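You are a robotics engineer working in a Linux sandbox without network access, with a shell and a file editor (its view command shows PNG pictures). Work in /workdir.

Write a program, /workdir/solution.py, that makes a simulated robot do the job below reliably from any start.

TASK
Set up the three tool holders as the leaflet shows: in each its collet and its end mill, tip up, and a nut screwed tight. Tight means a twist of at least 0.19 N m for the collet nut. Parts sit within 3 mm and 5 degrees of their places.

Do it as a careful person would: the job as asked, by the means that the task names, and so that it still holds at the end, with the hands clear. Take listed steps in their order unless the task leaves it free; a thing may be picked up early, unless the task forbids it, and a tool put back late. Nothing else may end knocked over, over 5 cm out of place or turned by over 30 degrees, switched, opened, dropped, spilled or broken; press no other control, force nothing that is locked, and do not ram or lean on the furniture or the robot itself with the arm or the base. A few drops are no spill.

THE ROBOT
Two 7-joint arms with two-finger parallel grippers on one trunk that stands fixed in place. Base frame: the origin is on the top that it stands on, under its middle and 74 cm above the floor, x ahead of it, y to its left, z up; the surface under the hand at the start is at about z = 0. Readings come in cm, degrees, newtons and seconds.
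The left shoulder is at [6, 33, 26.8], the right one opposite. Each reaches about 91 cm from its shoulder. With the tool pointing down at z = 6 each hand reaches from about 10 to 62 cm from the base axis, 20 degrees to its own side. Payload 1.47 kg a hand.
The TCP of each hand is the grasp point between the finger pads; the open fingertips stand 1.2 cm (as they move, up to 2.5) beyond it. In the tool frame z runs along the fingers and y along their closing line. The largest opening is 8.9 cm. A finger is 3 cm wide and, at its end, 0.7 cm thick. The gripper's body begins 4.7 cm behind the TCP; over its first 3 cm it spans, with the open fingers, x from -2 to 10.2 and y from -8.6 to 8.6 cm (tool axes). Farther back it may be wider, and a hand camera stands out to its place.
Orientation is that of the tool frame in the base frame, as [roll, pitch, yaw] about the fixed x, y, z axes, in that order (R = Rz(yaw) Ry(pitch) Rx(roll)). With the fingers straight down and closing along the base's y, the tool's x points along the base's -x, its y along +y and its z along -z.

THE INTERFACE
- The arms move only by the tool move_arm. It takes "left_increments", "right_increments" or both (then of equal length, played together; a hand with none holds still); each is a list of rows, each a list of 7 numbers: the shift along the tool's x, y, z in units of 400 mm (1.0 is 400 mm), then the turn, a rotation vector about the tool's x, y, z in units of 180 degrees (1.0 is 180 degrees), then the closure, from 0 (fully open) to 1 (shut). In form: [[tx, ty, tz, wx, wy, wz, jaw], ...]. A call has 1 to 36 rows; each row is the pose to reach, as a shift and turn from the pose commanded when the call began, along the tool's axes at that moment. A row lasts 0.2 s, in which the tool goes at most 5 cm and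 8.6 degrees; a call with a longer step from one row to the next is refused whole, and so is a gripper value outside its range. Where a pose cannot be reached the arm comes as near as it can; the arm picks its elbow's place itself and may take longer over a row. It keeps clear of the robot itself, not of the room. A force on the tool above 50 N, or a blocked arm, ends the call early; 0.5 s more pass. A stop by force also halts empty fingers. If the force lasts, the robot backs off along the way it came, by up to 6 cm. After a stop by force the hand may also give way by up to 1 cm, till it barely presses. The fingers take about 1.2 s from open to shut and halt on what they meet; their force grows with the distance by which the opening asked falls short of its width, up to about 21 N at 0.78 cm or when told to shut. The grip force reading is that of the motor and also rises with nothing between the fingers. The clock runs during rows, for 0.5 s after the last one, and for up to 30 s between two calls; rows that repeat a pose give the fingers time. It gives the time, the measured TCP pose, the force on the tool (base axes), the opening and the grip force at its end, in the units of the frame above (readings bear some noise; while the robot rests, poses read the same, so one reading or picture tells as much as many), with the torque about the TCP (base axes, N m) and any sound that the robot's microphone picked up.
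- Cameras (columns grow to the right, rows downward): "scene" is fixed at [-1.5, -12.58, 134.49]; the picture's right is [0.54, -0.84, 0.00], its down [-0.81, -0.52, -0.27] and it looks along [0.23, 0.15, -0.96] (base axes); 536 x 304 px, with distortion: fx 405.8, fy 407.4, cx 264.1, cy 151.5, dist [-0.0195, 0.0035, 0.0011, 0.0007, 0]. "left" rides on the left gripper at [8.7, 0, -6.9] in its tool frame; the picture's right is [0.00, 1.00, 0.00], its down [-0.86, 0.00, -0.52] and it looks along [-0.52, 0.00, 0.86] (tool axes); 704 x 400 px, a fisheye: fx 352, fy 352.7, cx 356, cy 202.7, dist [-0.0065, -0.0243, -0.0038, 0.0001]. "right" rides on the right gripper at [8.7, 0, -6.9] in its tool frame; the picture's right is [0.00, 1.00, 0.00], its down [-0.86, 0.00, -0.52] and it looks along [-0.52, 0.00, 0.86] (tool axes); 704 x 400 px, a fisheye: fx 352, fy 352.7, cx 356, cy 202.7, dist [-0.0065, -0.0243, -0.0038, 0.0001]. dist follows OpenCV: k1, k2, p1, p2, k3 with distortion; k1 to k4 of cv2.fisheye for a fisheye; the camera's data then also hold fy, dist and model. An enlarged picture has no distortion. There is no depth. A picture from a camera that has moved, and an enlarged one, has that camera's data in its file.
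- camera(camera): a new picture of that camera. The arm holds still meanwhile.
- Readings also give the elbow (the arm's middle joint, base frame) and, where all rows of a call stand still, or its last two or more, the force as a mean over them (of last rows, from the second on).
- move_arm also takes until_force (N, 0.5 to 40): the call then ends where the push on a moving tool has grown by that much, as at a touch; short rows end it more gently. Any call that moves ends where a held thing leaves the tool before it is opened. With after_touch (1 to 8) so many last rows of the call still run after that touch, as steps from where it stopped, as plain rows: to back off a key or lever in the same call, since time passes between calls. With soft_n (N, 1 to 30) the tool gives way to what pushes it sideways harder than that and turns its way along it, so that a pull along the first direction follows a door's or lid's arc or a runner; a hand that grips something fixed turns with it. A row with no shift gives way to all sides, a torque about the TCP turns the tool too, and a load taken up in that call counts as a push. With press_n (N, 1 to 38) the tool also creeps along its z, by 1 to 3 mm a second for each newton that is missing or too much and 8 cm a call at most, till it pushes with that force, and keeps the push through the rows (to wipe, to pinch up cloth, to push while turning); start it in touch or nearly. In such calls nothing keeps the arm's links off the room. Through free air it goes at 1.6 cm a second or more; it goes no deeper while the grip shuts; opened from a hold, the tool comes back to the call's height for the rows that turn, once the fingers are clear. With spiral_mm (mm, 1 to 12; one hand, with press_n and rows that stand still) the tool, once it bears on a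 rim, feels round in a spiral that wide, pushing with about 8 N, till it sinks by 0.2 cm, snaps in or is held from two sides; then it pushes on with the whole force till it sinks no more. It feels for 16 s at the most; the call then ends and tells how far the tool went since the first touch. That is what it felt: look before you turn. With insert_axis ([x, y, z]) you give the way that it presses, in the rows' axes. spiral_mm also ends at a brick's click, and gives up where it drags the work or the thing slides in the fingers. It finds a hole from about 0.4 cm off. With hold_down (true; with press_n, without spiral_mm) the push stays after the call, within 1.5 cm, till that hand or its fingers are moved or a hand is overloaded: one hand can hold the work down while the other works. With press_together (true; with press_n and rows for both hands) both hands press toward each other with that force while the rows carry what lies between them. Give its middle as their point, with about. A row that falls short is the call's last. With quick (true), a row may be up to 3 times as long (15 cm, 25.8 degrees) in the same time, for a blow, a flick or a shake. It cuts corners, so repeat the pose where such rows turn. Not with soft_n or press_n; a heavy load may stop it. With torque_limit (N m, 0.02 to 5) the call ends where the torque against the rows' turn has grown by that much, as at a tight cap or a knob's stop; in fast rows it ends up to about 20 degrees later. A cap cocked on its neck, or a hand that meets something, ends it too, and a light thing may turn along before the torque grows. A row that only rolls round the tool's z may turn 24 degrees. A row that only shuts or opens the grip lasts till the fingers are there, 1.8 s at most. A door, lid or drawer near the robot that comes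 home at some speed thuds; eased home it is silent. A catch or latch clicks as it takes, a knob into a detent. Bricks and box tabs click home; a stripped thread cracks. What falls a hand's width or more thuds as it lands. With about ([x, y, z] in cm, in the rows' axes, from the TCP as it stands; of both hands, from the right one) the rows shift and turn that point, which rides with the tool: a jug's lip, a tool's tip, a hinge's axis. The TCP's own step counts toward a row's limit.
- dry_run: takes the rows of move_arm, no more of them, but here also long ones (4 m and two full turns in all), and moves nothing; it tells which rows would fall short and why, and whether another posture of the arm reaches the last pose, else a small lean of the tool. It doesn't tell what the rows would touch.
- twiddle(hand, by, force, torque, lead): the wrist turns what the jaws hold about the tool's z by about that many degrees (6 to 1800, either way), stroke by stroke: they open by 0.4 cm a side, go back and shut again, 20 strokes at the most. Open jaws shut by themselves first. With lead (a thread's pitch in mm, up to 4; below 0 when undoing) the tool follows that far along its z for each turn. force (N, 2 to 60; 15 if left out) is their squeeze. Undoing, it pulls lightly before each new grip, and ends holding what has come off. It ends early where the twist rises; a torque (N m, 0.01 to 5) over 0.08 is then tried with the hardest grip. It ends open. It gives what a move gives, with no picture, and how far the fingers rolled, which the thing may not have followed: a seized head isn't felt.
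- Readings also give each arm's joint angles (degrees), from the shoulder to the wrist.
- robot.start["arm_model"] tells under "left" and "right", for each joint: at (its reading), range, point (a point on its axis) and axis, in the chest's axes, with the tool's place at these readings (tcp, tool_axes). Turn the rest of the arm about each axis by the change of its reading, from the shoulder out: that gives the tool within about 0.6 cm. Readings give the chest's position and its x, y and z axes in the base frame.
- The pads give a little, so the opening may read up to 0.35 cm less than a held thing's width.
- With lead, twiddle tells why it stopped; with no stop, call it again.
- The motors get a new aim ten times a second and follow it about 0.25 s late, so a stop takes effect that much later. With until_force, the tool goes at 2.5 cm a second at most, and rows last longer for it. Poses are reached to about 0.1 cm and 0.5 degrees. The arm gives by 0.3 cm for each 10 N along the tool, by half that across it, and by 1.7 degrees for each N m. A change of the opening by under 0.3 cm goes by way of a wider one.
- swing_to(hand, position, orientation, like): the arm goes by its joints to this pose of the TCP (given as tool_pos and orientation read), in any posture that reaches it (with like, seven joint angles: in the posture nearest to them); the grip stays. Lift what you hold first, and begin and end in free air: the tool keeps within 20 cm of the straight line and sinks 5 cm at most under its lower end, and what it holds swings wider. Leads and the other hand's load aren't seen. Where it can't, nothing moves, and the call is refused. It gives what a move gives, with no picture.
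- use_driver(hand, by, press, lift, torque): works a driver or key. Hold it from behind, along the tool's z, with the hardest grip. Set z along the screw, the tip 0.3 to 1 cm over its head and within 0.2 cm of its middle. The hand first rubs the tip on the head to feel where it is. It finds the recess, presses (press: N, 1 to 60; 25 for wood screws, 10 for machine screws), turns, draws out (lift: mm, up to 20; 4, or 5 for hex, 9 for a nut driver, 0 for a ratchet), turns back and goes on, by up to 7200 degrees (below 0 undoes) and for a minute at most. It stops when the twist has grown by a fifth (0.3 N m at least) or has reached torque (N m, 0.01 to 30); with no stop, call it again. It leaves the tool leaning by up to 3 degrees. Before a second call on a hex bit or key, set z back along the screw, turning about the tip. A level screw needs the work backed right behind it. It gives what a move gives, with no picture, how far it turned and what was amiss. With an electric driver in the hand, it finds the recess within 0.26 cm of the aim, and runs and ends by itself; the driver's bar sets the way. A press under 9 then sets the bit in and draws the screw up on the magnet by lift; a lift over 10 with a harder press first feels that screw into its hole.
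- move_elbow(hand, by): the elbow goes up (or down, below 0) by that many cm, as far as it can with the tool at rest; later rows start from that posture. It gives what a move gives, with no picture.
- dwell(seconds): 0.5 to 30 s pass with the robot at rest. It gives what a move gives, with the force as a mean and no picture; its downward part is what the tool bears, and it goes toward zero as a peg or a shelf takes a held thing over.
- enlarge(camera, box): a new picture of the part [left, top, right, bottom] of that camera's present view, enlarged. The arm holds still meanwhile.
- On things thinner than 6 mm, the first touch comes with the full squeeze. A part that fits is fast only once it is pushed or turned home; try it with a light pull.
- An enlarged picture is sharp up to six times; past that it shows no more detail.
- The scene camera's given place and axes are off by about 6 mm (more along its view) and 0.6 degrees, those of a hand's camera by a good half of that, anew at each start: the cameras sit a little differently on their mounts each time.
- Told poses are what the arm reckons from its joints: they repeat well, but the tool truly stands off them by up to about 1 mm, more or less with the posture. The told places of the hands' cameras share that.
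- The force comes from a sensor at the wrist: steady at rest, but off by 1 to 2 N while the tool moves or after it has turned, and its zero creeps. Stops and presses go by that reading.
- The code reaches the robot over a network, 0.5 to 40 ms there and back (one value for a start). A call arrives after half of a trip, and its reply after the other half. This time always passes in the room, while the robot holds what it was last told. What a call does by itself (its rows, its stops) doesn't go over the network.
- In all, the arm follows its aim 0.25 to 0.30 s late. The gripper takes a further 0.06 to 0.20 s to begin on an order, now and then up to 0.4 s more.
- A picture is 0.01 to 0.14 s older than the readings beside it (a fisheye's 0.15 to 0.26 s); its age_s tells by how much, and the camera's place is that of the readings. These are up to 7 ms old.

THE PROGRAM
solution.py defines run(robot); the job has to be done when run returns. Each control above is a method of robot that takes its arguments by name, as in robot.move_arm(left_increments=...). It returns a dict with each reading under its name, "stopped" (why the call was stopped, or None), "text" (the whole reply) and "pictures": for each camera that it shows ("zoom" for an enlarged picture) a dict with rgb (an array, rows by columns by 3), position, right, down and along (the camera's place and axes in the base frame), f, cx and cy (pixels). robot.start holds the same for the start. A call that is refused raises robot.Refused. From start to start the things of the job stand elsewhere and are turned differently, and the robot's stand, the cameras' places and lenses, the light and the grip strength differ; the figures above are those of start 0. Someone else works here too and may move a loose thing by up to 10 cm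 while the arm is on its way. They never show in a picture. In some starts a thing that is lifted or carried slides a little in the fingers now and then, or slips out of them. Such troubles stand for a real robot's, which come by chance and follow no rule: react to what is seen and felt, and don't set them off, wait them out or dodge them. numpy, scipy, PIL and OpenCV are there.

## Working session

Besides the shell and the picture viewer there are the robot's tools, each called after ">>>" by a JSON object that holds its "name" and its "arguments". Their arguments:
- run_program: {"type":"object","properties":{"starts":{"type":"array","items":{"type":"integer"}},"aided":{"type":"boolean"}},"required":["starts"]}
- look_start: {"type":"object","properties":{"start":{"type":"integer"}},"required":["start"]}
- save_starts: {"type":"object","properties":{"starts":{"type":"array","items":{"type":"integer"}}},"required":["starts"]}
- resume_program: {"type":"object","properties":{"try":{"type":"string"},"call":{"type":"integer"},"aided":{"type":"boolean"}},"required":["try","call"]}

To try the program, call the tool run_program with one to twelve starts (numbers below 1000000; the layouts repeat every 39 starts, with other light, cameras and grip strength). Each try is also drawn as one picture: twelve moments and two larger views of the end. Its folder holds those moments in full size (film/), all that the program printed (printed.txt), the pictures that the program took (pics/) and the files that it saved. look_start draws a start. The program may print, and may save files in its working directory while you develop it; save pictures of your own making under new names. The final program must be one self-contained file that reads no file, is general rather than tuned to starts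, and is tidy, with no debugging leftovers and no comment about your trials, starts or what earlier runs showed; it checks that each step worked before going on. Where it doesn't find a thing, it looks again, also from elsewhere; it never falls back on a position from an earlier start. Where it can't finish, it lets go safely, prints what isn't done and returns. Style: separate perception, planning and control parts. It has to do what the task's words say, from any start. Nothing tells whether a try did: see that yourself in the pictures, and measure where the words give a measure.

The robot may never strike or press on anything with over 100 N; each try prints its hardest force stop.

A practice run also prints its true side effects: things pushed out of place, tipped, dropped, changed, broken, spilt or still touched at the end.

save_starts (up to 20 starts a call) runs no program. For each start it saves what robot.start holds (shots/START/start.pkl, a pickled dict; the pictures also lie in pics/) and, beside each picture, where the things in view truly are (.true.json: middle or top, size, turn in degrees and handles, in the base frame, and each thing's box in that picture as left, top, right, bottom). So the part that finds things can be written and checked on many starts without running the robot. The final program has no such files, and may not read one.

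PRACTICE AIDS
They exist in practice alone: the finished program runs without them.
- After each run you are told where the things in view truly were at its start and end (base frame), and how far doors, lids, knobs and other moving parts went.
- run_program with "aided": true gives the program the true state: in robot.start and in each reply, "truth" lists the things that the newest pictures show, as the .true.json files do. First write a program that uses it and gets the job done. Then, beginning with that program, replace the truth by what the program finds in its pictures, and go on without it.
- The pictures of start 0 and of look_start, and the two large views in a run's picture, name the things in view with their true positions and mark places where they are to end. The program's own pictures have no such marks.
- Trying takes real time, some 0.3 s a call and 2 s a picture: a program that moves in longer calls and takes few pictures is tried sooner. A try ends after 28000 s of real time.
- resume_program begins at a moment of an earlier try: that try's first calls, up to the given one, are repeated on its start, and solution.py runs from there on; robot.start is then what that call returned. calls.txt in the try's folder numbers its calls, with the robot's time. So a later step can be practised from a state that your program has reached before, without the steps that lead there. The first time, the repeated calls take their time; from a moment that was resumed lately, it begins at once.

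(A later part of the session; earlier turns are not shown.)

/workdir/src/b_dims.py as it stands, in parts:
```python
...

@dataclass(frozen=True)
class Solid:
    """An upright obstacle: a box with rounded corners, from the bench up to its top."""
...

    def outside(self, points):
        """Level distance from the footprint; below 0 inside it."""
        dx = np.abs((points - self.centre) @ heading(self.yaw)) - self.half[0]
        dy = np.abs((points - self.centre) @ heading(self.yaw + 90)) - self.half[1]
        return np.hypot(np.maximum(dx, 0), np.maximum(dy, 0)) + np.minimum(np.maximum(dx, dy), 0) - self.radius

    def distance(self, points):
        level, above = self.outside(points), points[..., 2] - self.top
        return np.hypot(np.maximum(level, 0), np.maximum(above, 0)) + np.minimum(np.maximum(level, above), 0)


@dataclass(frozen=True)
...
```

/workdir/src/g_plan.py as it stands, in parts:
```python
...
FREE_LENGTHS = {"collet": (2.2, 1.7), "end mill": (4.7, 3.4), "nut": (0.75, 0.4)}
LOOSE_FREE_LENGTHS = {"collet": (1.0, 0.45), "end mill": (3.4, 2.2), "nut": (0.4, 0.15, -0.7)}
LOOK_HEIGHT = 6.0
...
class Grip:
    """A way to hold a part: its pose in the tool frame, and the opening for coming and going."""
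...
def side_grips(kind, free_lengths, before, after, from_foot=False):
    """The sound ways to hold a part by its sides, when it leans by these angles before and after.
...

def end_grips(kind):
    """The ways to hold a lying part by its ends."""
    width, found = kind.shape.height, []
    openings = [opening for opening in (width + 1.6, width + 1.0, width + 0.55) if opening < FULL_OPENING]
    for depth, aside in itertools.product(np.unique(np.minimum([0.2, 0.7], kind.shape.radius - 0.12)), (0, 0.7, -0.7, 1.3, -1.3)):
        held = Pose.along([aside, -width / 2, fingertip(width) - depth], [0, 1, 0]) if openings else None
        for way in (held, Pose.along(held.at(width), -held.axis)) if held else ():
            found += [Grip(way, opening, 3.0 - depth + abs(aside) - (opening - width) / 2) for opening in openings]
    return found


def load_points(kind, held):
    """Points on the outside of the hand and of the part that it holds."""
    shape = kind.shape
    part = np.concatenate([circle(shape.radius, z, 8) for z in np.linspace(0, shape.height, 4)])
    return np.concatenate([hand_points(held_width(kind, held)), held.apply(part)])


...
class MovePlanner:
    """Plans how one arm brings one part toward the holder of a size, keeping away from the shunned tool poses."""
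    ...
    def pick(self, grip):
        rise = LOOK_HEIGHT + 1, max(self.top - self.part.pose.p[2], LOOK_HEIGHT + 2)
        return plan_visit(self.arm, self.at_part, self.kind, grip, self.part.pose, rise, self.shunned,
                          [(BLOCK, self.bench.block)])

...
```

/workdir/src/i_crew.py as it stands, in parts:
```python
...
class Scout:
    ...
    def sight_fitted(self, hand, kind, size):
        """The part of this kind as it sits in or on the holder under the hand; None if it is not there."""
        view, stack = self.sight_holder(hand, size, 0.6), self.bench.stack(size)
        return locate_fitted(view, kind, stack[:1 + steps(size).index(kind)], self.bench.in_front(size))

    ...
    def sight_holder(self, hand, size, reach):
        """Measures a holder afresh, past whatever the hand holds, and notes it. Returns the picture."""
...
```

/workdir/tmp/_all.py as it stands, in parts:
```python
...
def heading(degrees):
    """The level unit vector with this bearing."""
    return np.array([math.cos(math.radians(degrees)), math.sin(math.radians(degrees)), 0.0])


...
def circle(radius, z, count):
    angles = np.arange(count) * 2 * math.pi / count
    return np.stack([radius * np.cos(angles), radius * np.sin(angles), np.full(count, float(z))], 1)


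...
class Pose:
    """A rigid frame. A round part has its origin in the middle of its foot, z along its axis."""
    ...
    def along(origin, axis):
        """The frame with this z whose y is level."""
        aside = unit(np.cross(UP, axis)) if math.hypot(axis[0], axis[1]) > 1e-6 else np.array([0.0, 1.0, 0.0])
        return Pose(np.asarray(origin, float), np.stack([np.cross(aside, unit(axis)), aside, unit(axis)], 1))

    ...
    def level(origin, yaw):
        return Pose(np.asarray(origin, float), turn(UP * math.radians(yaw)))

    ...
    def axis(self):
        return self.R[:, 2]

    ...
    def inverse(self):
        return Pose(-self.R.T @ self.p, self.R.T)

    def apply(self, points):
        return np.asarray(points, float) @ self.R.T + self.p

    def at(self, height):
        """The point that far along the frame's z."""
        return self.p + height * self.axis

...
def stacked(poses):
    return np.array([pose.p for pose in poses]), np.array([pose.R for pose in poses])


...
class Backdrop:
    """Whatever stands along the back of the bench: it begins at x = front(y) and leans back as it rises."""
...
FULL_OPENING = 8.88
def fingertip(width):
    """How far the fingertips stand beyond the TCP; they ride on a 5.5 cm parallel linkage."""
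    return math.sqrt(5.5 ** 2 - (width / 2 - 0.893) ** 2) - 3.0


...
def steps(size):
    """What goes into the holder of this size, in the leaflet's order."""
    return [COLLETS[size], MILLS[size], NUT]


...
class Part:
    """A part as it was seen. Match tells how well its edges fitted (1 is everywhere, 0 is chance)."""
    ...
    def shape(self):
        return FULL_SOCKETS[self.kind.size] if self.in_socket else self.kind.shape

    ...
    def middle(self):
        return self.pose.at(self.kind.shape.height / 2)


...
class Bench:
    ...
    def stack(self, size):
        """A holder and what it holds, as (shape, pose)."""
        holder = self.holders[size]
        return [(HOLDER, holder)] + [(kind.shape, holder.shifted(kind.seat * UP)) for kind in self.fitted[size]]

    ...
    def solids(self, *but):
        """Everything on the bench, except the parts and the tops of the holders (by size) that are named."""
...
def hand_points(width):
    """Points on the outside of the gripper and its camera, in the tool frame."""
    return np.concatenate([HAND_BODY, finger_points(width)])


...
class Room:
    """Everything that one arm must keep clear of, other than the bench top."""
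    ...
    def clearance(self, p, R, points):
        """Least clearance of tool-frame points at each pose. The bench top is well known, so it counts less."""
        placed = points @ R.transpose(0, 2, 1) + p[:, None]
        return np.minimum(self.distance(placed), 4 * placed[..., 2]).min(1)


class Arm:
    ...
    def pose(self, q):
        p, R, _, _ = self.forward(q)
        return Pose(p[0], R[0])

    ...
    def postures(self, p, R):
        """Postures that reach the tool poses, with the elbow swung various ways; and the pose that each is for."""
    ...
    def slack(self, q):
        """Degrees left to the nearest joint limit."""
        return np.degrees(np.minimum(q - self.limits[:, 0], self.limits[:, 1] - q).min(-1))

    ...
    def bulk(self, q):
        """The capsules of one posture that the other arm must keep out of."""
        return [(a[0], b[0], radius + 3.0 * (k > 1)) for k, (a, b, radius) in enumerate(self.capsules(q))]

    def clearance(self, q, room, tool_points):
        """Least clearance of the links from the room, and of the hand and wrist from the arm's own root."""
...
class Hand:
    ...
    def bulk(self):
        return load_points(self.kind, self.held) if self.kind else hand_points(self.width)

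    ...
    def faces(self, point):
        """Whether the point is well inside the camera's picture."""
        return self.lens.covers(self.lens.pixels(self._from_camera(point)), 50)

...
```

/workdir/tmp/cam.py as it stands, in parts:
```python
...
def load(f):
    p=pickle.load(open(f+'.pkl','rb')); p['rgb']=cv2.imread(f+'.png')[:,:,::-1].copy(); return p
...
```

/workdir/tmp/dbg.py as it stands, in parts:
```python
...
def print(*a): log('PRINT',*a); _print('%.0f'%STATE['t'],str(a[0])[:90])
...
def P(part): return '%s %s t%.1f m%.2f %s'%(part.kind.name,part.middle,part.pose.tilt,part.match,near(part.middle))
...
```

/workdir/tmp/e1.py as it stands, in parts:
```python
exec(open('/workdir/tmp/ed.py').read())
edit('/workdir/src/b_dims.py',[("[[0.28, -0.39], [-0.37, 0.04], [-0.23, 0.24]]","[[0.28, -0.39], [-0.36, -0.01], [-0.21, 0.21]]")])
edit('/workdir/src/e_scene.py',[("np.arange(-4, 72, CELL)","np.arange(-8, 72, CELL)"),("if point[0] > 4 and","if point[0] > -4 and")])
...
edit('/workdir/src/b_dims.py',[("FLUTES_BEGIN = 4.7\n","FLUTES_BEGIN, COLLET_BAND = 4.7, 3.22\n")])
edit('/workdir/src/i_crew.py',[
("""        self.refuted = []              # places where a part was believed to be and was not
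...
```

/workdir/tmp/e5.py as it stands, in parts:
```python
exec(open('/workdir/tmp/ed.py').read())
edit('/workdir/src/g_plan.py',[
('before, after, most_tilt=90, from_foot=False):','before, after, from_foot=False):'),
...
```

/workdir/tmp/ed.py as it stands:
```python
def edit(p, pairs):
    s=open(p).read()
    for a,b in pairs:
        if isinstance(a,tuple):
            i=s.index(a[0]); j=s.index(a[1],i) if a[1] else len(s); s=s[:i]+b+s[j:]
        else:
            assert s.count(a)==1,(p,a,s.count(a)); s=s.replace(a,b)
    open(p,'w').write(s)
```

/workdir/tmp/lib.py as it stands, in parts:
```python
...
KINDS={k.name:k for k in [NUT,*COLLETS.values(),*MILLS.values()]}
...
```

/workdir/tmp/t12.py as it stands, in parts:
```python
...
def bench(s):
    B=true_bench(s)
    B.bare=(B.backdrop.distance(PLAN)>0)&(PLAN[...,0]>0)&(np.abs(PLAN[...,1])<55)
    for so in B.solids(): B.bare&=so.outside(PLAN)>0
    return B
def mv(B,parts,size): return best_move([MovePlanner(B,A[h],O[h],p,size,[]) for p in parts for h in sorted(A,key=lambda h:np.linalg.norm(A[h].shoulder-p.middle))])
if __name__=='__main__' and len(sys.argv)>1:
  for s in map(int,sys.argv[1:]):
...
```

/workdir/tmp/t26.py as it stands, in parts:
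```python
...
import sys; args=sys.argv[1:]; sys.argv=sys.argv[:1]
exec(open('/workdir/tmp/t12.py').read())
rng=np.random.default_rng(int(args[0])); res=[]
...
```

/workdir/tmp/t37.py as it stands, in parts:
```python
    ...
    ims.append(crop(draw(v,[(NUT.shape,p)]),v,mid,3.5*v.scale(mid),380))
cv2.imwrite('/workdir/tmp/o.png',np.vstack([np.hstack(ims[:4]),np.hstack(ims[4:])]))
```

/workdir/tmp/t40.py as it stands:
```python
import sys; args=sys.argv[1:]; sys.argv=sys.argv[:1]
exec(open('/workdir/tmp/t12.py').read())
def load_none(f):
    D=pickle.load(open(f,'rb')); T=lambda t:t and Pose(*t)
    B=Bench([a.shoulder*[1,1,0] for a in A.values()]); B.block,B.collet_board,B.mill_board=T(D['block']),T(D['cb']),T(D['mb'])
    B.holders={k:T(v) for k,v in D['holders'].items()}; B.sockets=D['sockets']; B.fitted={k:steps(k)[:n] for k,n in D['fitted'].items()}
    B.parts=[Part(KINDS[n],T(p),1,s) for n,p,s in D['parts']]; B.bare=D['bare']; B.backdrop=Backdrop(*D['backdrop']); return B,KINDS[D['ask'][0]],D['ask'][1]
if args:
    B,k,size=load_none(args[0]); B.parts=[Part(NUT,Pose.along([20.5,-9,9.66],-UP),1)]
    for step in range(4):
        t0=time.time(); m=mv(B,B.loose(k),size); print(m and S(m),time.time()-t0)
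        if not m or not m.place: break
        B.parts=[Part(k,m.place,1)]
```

```bash
kill -- -$(cat /tmp/bash_jobs.1000/f3ae236e5294/pid); pkill -f t26.py; cd /workdir; cat tmp/near1.txt tmp/block2.txt; grep -n "class Solid\|class Backdrop" src/*.py; python - <<'EOF'
exec(open('/workdir/tmp/ed.py').read())
edit('/workdir/src/b_dims.py',[(("    def outside(self, points):","@dataclass(frozen=True)\nclass Backdrop"),'''    def outside(self, points):
        """Level distance from the footprint; below 0 inside it."""
        x, y, (cosine, sine, _) = points[..., 0] - self.centre[0], points[..., 1] - self.centre[1], heading(self.yaw)
        return beyond_corner(np.abs(x * cosine + y * sine) - self.half[0],
                             np.abs(y * cosine - x * sine) - self.half[1]) - self.radius

    def distance(self, points):
        return beyond_corner(self.outside(points), points[..., 2] - self.top)


'''),
("""@dataclass(frozen=True)
class Solid:""",'''def beyond_corner(a, b):
    """Signed distance from a square corner, for points that lie a and b outside its two faces."""
    return np.sqrt(np.maximum(a, 0) ** 2 + np.maximum(b, 0) ** 2) + np.minimum(np.maximum(a, b), 0)


@dataclass(frozen=True)
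class Solid:''')])
EOF
cd tmp; export OMP_NUM_THREADS=1 OPENBLAS_NUM_THREADS=1; python t40.py ../runs/024_start27/none995.pkl
setsid nohup python t26.py 1 100 near > near1.txt 2>&1 &
setsid nohup python t26.py 2 80 block > block2.txt 2>&1 &
sleep 480; cat near1.txt block2.txt
```

```text
2 38 small end mill blk11.2 [ 20.5 -34.2   1.2] ax [ 1.  -0.2  0. ] gap3.8 5s NONE
12 32 medium end mill blk2.1 [ 33.2 -11.7   0.6] ax [0.3 1.  0. ] gap1.5 8s NONE
7 29 large end mill blk-8.9 [20.3  7.3  8.2] ax [-0.2  1.   0. ] gap1.1 10s NONE
13 4 nut blk5.1 [ 9.3 -5.2  1.1] ax [ 0.  0. -1.] gap2.6 22s NONE
20 2 small end mill blk2.6 [ 38.6 -11.8   0.4] ax [-0.7 -0.7  0. ] gap0.4 4s NONE
src/b_dims.py:65:class Solid:
src/b_dims.py:85:class Backdrop:
L nut (20,-9) t180 ->180 gt-10 fr-2.6 o1.6 c0.7+1.6+0.8 10.4884033203125
L nut (38,4) t180 ->90 gt-30 fr-3.2 o1.6 c2.7+1.4+1.9 12.90795373916626
L nut (34,37) t90 gt45 fr0.4 o1.6 c3.9+1.7+1.2 3.6409590244293213
bash: line 208: setsid: command not found
bash: line 209: setsid: command not found
```

```bash
cd /workdir/tmp; pgrep -af t26.py; export OMP_NUM_THREADS=1 OPENBLAS_NUM_THREADS=1
nohup python t26.py 1 100 near > near1.txt 2>&1 &
nohup python t26.py 2 80 block > block2.txt 2>&1 &
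sleep 540; cat near1.txt block2.txt
```

```text
2 38 small end mill blk11.2 [ 20.5 -34.2   1.2] ax [ 1.  -0.2  0. ] gap3.8 6s NONE
12 32 medium end mill blk2.1 [ 33.2 -11.7   0.6] ax [0.3 1.  0. ] gap1.5 9s NONE
7 29 large end mill blk-8.9 [20.3  7.3  8.2] ax [-0.2  1.   0. ] gap1.1 10s NONE
13 4 nut blk5.1 [ 9.3 -5.2  1.1] ax [ 0.  0. -1.] gap2.6 22s NONE
20 2 small end mill blk2.6 [ 38.6 -11.8   0.4] ax [-0.7 -0.7  0. ] gap0.4 6s NONE
```

```bash
cd /workdir/tmp; cat > t42.py <<'EOF'
# draw the failed random drops from above
import sys; args=sys.argv[1:]; sys.argv=sys.argv[:1]
exec(open('/workdir/tmp/t12.py').read())
def load_drop(f):
    s,name,size,p,R,parts,fit=pickle.load(open(f,'rb')); B=bench(s)
    B.parts=[Part(KINDS[n],Pose(a,b),1,k) for n,a,b,k in parts]; B.fitted={z:steps(z)[:n] for z,n in fit.items()}
    return B,B.parts[-1],size
def top(B,part,label):
    c=part.middle; g=np.stack(np.meshgrid(np.linspace(c[1]+20,c[1]-20,320),np.linspace(c[0]+20,c[0]-20,320)),-1)[...,::-1]; P=np.dstack([g,np.zeros(g.shape[:2])])
    h=np.zeros(P.shape[:2])
    for so in B.solids(part)+[Solid(b,20,radius=4.5) for b in B.bases]+[Solid(np.zeros(3),12,radius=5)]: h=np.maximum(h,(so.outside(P)<0)*(so.top+1))
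    h[B.backdrop.distance(P)<0]=20
    im=cv2.cvtColor((255-h*11).clip(0,255).astype(np.uint8),cv2.COLOR_GRAY2BGR); sh=part.kind.shape
    px=lambda q:np.round(np.stack([(c[1]+20-q[...,1])*8,(c[0]+20-q[...,0])*8],-1)).astype(np.int32)
    cv2.fillConvexPoly(im,cv2.convexHull(px(part.pose.apply(np.concatenate([circle(sh.radius,z,24) for z in(0,sh.height)])))),(0,0,255)); cv2.circle(im,tuple(map(int,px(part.pose.at(sh.height)))),3,(0,200,0),-1)
    cv2.putText(im,label,(3,14),0,.45,(255,0,0),1); im[-1]=0; im[:,-1]=0; return im
if __name__=='__main__' and args:
    ims=[]
    for f in args:
        B,part,size=load_drop(f); ims.append(top(B,part,'%s %s t%.0f %s'%(f[5:-4],part.kind.name,part.pose.tilt,part.middle[:2].round())))
    ims+=[ims[0]*0]*(-len(ims)%5); cv2.imwrite('/workdir/tmp/o.png',np.vstack([np.hstack(ims[i:i+5]) for i in range(0,len(ims),5)]))
EOF
sleep 560; cat near1.txt block2.txt; pgrep -af t26.py
```

```text
2 38 small end mill blk11.2 [ 20.5 -34.2   1.2] ax [ 1.  -0.2  0. ] gap3.8 6s NONE
12 32 medium end mill blk2.1 [ 33.2 -11.7   0.6] ax [0.3 1.  0. ] gap1.5 9s NONE
60 12 nut blk12.6 [ 9.6 24.1  2.5] ax [ 0.8 -0.6  0. ] gap1.3 20s NONE
75 16 nut blk3.2 [17.7 20.2  1.1] ax [-0.  0. -1.] gap0.7 15s NONE
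77 26 small end mill blk20.6 [ 25.6 -29.2   1.2] ax [0.6 0.8 0. ] gap1.5 4s NONE
100 95 [ 0 57 40  3]
7 29 large end mill blk-8.9 [20.3  7.3  8.2] ax [-0.2  1.   0. ] gap1.1 10s NONE
13 4 nut blk5.1 [ 9.3 -5.2  1.1] ax [ 0.  0. -1.] gap2.6 22s NONE
20 2 small end mill blk2.6 [ 38.6 -11.8   0.4] ax [-0.7 -0.7  0. ] gap0.4 6s NONE
44 30 large end mill blk-2.4 [30.1 -1.3  8.2] ax [0.5 0.8 0. ] gap1.6 5s NONE
60 8 large end mill blk-8.6 [33.  -9.8  8.2] ax [-0.6  0.8  0. ] gap1.5 5s NONE
63 7 small end mill blk3.4 [25.9 11.4  0.4] ax [-1.   0.2  0. ] gap2.1 4s NONE
80 74 [ 0 41 37  2]
```

```bash
cd /workdir/tmp; python t42.py drop_near_1_*.pkl drop_block_2_*.pkl
```

```text
(no output)
```

View /workdir/tmp/o.png

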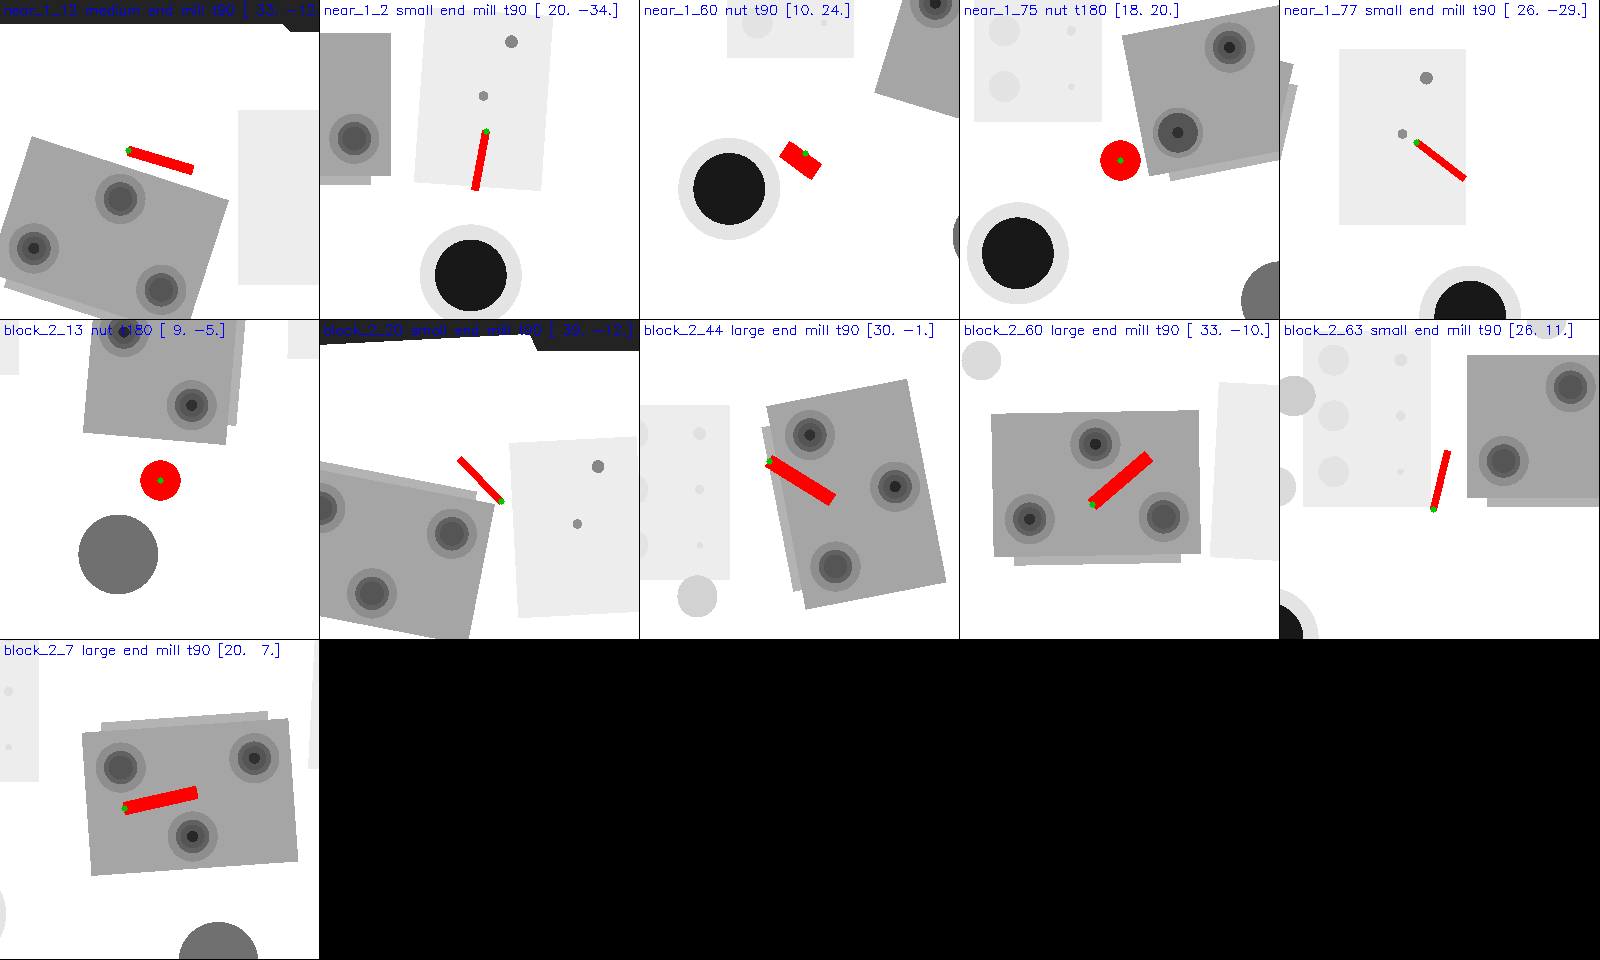

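```bash
cd /workdir && python - <<'EOF'
exec(open('/workdir/tmp/ed.py').read())
edit('/workdir/src/g_plan.py',[('"end mill": (3.4, 2.2), "nut"','"end mill": (3.4, 2.2, 0.8, -0.6, -1.6), "nut"')])
EOF
cd tmp; cat > t43.py <<'EOF'
import sys; files=sys.argv[1:]; sys.argv=sys.argv[:1]
exec(open('/workdir/tmp/t42.py').read())
for f in files:
    B,part,size=load_drop(f); m=mv(B,[part],size); print(f,m and S(m),flush=True)
    if m is None:
        k=part.kind
        for h in A:
            P=MovePlanner(B,A[h],O[h],part,size,[])
            G=[g for ff in(0,1) for aft in (0,90,180) for g in side_grips(k,LOOSE_FREE_LENGTHS[k.sort],part.pose.tilt,aft,bool(ff))]+(end_grips(k) if abs(part.pose.tilt-90)<20 else [])
            G=list({(tuple(g.held.p.round(2)),tuple(g.held.axis.round(2)),g.opening):g for g in G}.values())
            fr=Pose.along(part.pose.p,part.pose.axis); best=[]
            for g in G:
                p,R=stacked([fr*Pose.level(np.zeros(3),s)*g.held.inverse() for s in range(0,360,10)]); c=P.at_part.clearance(p,R,hand_points(g.opening)); c[(np.abs(R[:,2,1])>.35)|(R[:,2,2]>.1)]=-9; best.append(c.max())
            picks=[g for g,b in zip(G,best) if b>.3 and P.pick(g)]
            print('  ',h,len(G),'room ok',sum(b>.3 for b in best),'best %.2f'%max(best),'picks',len(picks),[round(g.cost,1) for g in picks[:5]],'spots',len(P.spots),'lying',len(P.lying_places),flush=True)
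EOF
export OMP_NUM_THREADS=1 OPENBLAS_NUM_THREADS=1; (timeout 560 python t43.py drop_near_1_*.pkl > a.txt 2>&1 & timeout 560 python t43.py drop_block_2_*.pkl > b.txt 2>&1; wait); cat a.txt b.txt
```

```text
drop_near_1_12.pkl None
   left 172 room ok 4 best 0.79 picks 0 [] spots 4 lying 12
   right 172 room ok 4 best 0.79 picks 0 [] spots 4 lying 12
drop_near_1_2.pkl None
   left 80 room ok 12 best 0.33 picks 0 [] spots 4 lying 12
   right 80 room ok 60 best 0.60 picks 0 [] spots 4 lying 12
drop_near_1_60.pkl None
   left 436 room ok 328 best 2.85 picks 0 [] spots 4 lying 12
   right 436 room ok 0 best -0.40 picks 0 [] spots 4 lying 12
drop_near_1_75.pkl None
   left 550 room ok 180 best 1.68 picks 0 [] spots 4 lying 12
   right 550 room ok 60 best 1.16 picks 0 [] spots 4 lying 12
drop_near_1_77.pkl None
   left 80 room ok 28 best 0.33 picks 0 [] spots 4 lying 12
   right 80 room ok 28 best 0.33 picks 0 [] spots 4 lying 12
drop_block_2_13.pkl None
   left 550 room ok 6 best 0.70 picks 0 [] spots 4 lying 12
   right 550 room ok 6 best 0.70 picks 0 [] spots 4 lying 12
drop_block_2_20.pkl None
   left 80 room ok 0 best 0.28 picks 0 [] spots 4 lying 12
   right 80 room ok 0 best 0.28 picks 0 [] spots 4 lying 12
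drop_block_2_44.pkl R large en (30,-1) t90 ->90 gt-90 fr0.8 o1.6 c1.5+2.0+1.8
drop_block_2_60.pkl L large en (33,-10) t90 ->90 gt90 fr6.6 o1.6 c2.2+2.0+1.6
drop_block_2_63.pkl None
   left 80 room ok 6 best 0.52 picks 0 [] spots 4 lying 12
   right 80 room ok 6 best 0.52 picks 0 [] spots 4 lying 0
drop_block_2_7.pkl None
   left 188 room ok 0 best 0.08 picks 0 [] spots 4 lying 12
   right 188 room ok 0 best 0.08 picks 0 [] spots 4 lying 12
```

```bash
cd /workdir/tmp; cat > t44.py <<'EOF'
import sys; files=sys.argv[1:]; sys.argv=sys.argv[:1]
exec(open('/workdir/tmp/t42.py').read())
for f in files:
    B,part,size=load_drop(f); k=part.kind; print(f)
    for h in A:
        P=MovePlanner(B,A[h],O[h],part,size,[]); arm=A[h]
        G=[g for ff in(0,1) for aft in (0,90,180) for g in side_grips(k,LOOSE_FREE_LENGTHS[k.sort],part.pose.tilt,aft,bool(ff))]+(end_grips(k) if abs(part.pose.tilt-90)<20 else [])
        G=list({(tuple(g.held.p.round(2)),tuple(g.held.axis.round(2)),g.opening):g for g in G}.values())
        fr=Pose.along(part.pose.p,part.pose.axis); rows=[]
        for g in G:
            p,R=stacked([fr*Pose.level(np.zeros(3),s)*g.held.inverse() for s in range(0,360,10)]); bulk=hand_points(g.opening); c=P.at_part.clearance(p,R,bulk); c[(np.abs(R[:,2,1])>.35)|(R[:,2,2]>.1)]=-9
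            u=np.flatnonzero(c>.3)
            if not len(u): continue
            q,w=arm.postures(p[u],R[u])
            if not len(q): rows.append((-99,'nopose',round(c.max(),2))); continue
            cl=arm.clearance(q,P.at_part,bulk[::3]); own=arm.clearance(q,Room([],Backdrop(front=(99,99)),[]),bulk[::3]); sl=arm.slack(q); i=np.argmax(np.minimum(cl,sl-2.1))
            rows.append((min(cl[i],sl[i]-2.1),'cl%.1f own%.1f slack%.0f'%(cl[i],own[i],sl[i]),R[u][w[i]][:,2].round(2),np.degrees(q[i]).round()))
        print('  ',h,len(rows),sorted(rows,key=lambda r:-r[0])[:2],flush=True)
EOF
export OMP_NUM_THREADS=1 OPENBLAS_NUM_THREADS=1; (timeout 500 python t44.py drop_near_1_{12,60,75}.pkl > a.txt 2>&1 & timeout 500 python t44.py drop_block_2_{13,63}.pkl drop_near_1_2.pkl > b.txt 2>&1; wait); cat a.txt b.txt
```

```text
drop_near_1_12.pkl
   left 4 [(np.float64(4.871325368821217), 'cl4.9 own11.4 slack36', array([-0.17,  0.05, -0.98]), array([-89., -44., 139., 102.,  40.,  58.,  13.])), (np.float64(4.382826725437032), 'cl4.4 own11.3 slack75', array([-0.17,  0.05, -0.98]), array([ 55.,  34.,   1., 106.,   8.,  48.,  33.]))]
   right 4 [(np.float64(4.871325369369829), 'cl4.9 own6.0 slack28', array([-0.17,  0.05, -0.98]), array([ 147.,  -20., -118.,  147.,  -20.,   32.,   63.])), (np.float64(4.382826726029038), 'cl4.4 own5.1 slack33', array([-0.17,  0.05, -0.98]), array([ -3.,  10.,  35., 148.,   4.,  31.,  46.]))]
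drop_near_1_60.pkl
   left 328 [(np.float64(-0.22206190088100897), 'cl-0.2 own-0.2 slack11', array([ 0.37,  0.52, -0.77]), array([ 45., -23.,  69., 170.,  10.,  58., 151.])), (np.float64(-0.3024308386621284), 'cl-0.3 own-0.3 slack8', array([-0.32,  0.41, -0.85]), array([  31.,  -21.,   32.,  172.,   17.,   59., -167.]))]
   right 0 []
drop_near_1_75.pkl
   left 180 [(np.float64(-0.3780272584136579), 'cl-0.4 own-0.4 slack3', array([-0.24, -0.66, -0.71]), array([ -25.,  -15.,   23.,  178.,   59.,   57., -166.])), (np.float64(-0.3854433572287821), 'cl-0.4 own-0.4 slack3', array([-0.24, -0.66, -0.71]), array([ -39.,  -17.,   39.,  178.,   62.,   61., -168.]))]
   right 60 [(np.float64(-2.035943585288618), 'cl-2.0 own11.6 slack54', array([-0.25, -0.43, -0.87]), array([ 55.,  64.,  35.,  60., -21.,  93.,  26.])), (np.float64(-2.0359435875243284), 'cl-2.0 own11.6 slack21', array([-0.25, -0.43, -0.87]), array([  55.,   64.,   35.,   60.,  -21.,   93., -154.]))]
drop_block_2_13.pkl
   left 6 [(np.float64(-2.533131235210962), 'cl-2.5 own-1.0 slack10', array([ 0.43,  0.75, -0.5 ]), array([ 99.,  50.,  -1.,  89., -19.,  99., 165.])), (np.float64(-2.559336526702139), 'cl-2.6 own-1.1 slack10', array([ 0.43,  0.75, -0.5 ]), array([ 99.,  50.,  -1.,  88., -18., 100., 165.]))]
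   right 6 [(-99, 'nopose', np.float64(0.7)), (-99, 'nopose', np.float64(0.6))]
drop_block_2_63.pkl
   left 6 [(np.float64(6.46662514484805), 'cl6.5 own6.5 slack11', array([-0.18, -0.75, -0.64]), array([  31.,    5.,  -13.,  163.,   85.,   51., -164.])), (np.float64(6.46662514484805), 'cl6.5 own6.5 slack11', array([-0.18, -0.75, -0.64]), array([  31.,    5.,  -13.,  163.,   85.,   51., -164.]))]
   right 6 [(np.float64(6.450475530273612), 'cl6.5 own9.5 slack67', array([-0.04, -0.17, -0.98]), array([ 67.,  29.,  -0., 114.,  -2.,  47.,  -8.])), (np.float64(6.3867386057897315), 'cl6.4 own11.1 slack68', array([-0.04, -0.17, -0.98]), array([ 33.,  35.,  36., 113., -28.,  52.,   9.]))]
drop_near_1_2.pkl
   left 12 [(np.float64(-3.9465580974898993), 'cl-3.9 own14.1 slack54', array([-0., -0., -1.]), array([ 60.,  64.,  34.,  58., -33.,  66.,  80.])), (np.float64(-3.9465580974898993), 'cl-3.9 own14.1 slack54', array([-0., -0., -1.]), array([ 60.,  64.,  34.,  58., -33.,  66.,  80.]))]
   right 60 [(np.float64(-1.121786930029809), 'cl-1.1 own-1.1 slack8', array([ 0.16,  0.85, -0.5 ]), array([-111.,   12.,   46.,  165.,   29.,   61., -167.])), (np.float64(-1.121786930029809), 'cl-1.1 own-1.1 slack8', array([ 0.16,  0.85, -0.5 ]), array([-111.,   12.,   46.,  165.,   29.,   61., -167.]))]
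```

```bash
cd /workdir && python - <<'EOF'
exec(open('/workdir/tmp/ed.py').read())
edit('/workdir/src/g_plan.py',[(("def end_grips(kind):","def load_points"),'''def end_grips(kind):
    """The ways to hold a lying part by its ends."""
    width, found = kind.shape.height, []
    depths = np.unique(np.minimum([-0.15, 0.2, 0.7], kind.shape.radius - 0.12))
    for depth, aside, spare in itertools.product(depths, (0, 0.7, -0.7, 1.3, -1.3), (1.6, 1.0, 0.55)):
        if width + spare < FULL_OPENING:
            for way in (1, -1):
                held = Pose.along([aside, -way * width / 2, fingertip(width) - depth], [0, way, 0])
                found.append(Grip(held, width + spare, 3.0 - depth + abs(aside) - spare / 2 + 1.5 * (depth < 0)))
    return found


''')])
edit('/workdir/src/i_crew.py',[("self.sight_holder(hand, size, 0.6)","self.sight_holder(hand, size, 0.4)")])
EOF
sh build.sh; cd tmp; export OMP_NUM_THREADS=1 OPENBLAS_NUM_THREADS=1; (timeout 200 python t43.py drop_near_1_12.pkl > a.txt 2>&1 & timeout 200 python t43.py drop_block_2_63.pkl > b.txt 2>&1; wait); cat a.txt b.txt
```

```text
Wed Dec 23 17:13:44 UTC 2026
drop_near_1_12.pkl L medium e (33,-12) t90 ->90 gt-0 fr4.2 o7.7 c4.4+1.5+0.8
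drop_block_2_63.pkl None
   left 100 room ok 16 best 0.64 picks 0 [] spots 4 lying 12
   right 100 room ok 16 best 0.64 picks 0 [] spots 4 lying 0
```

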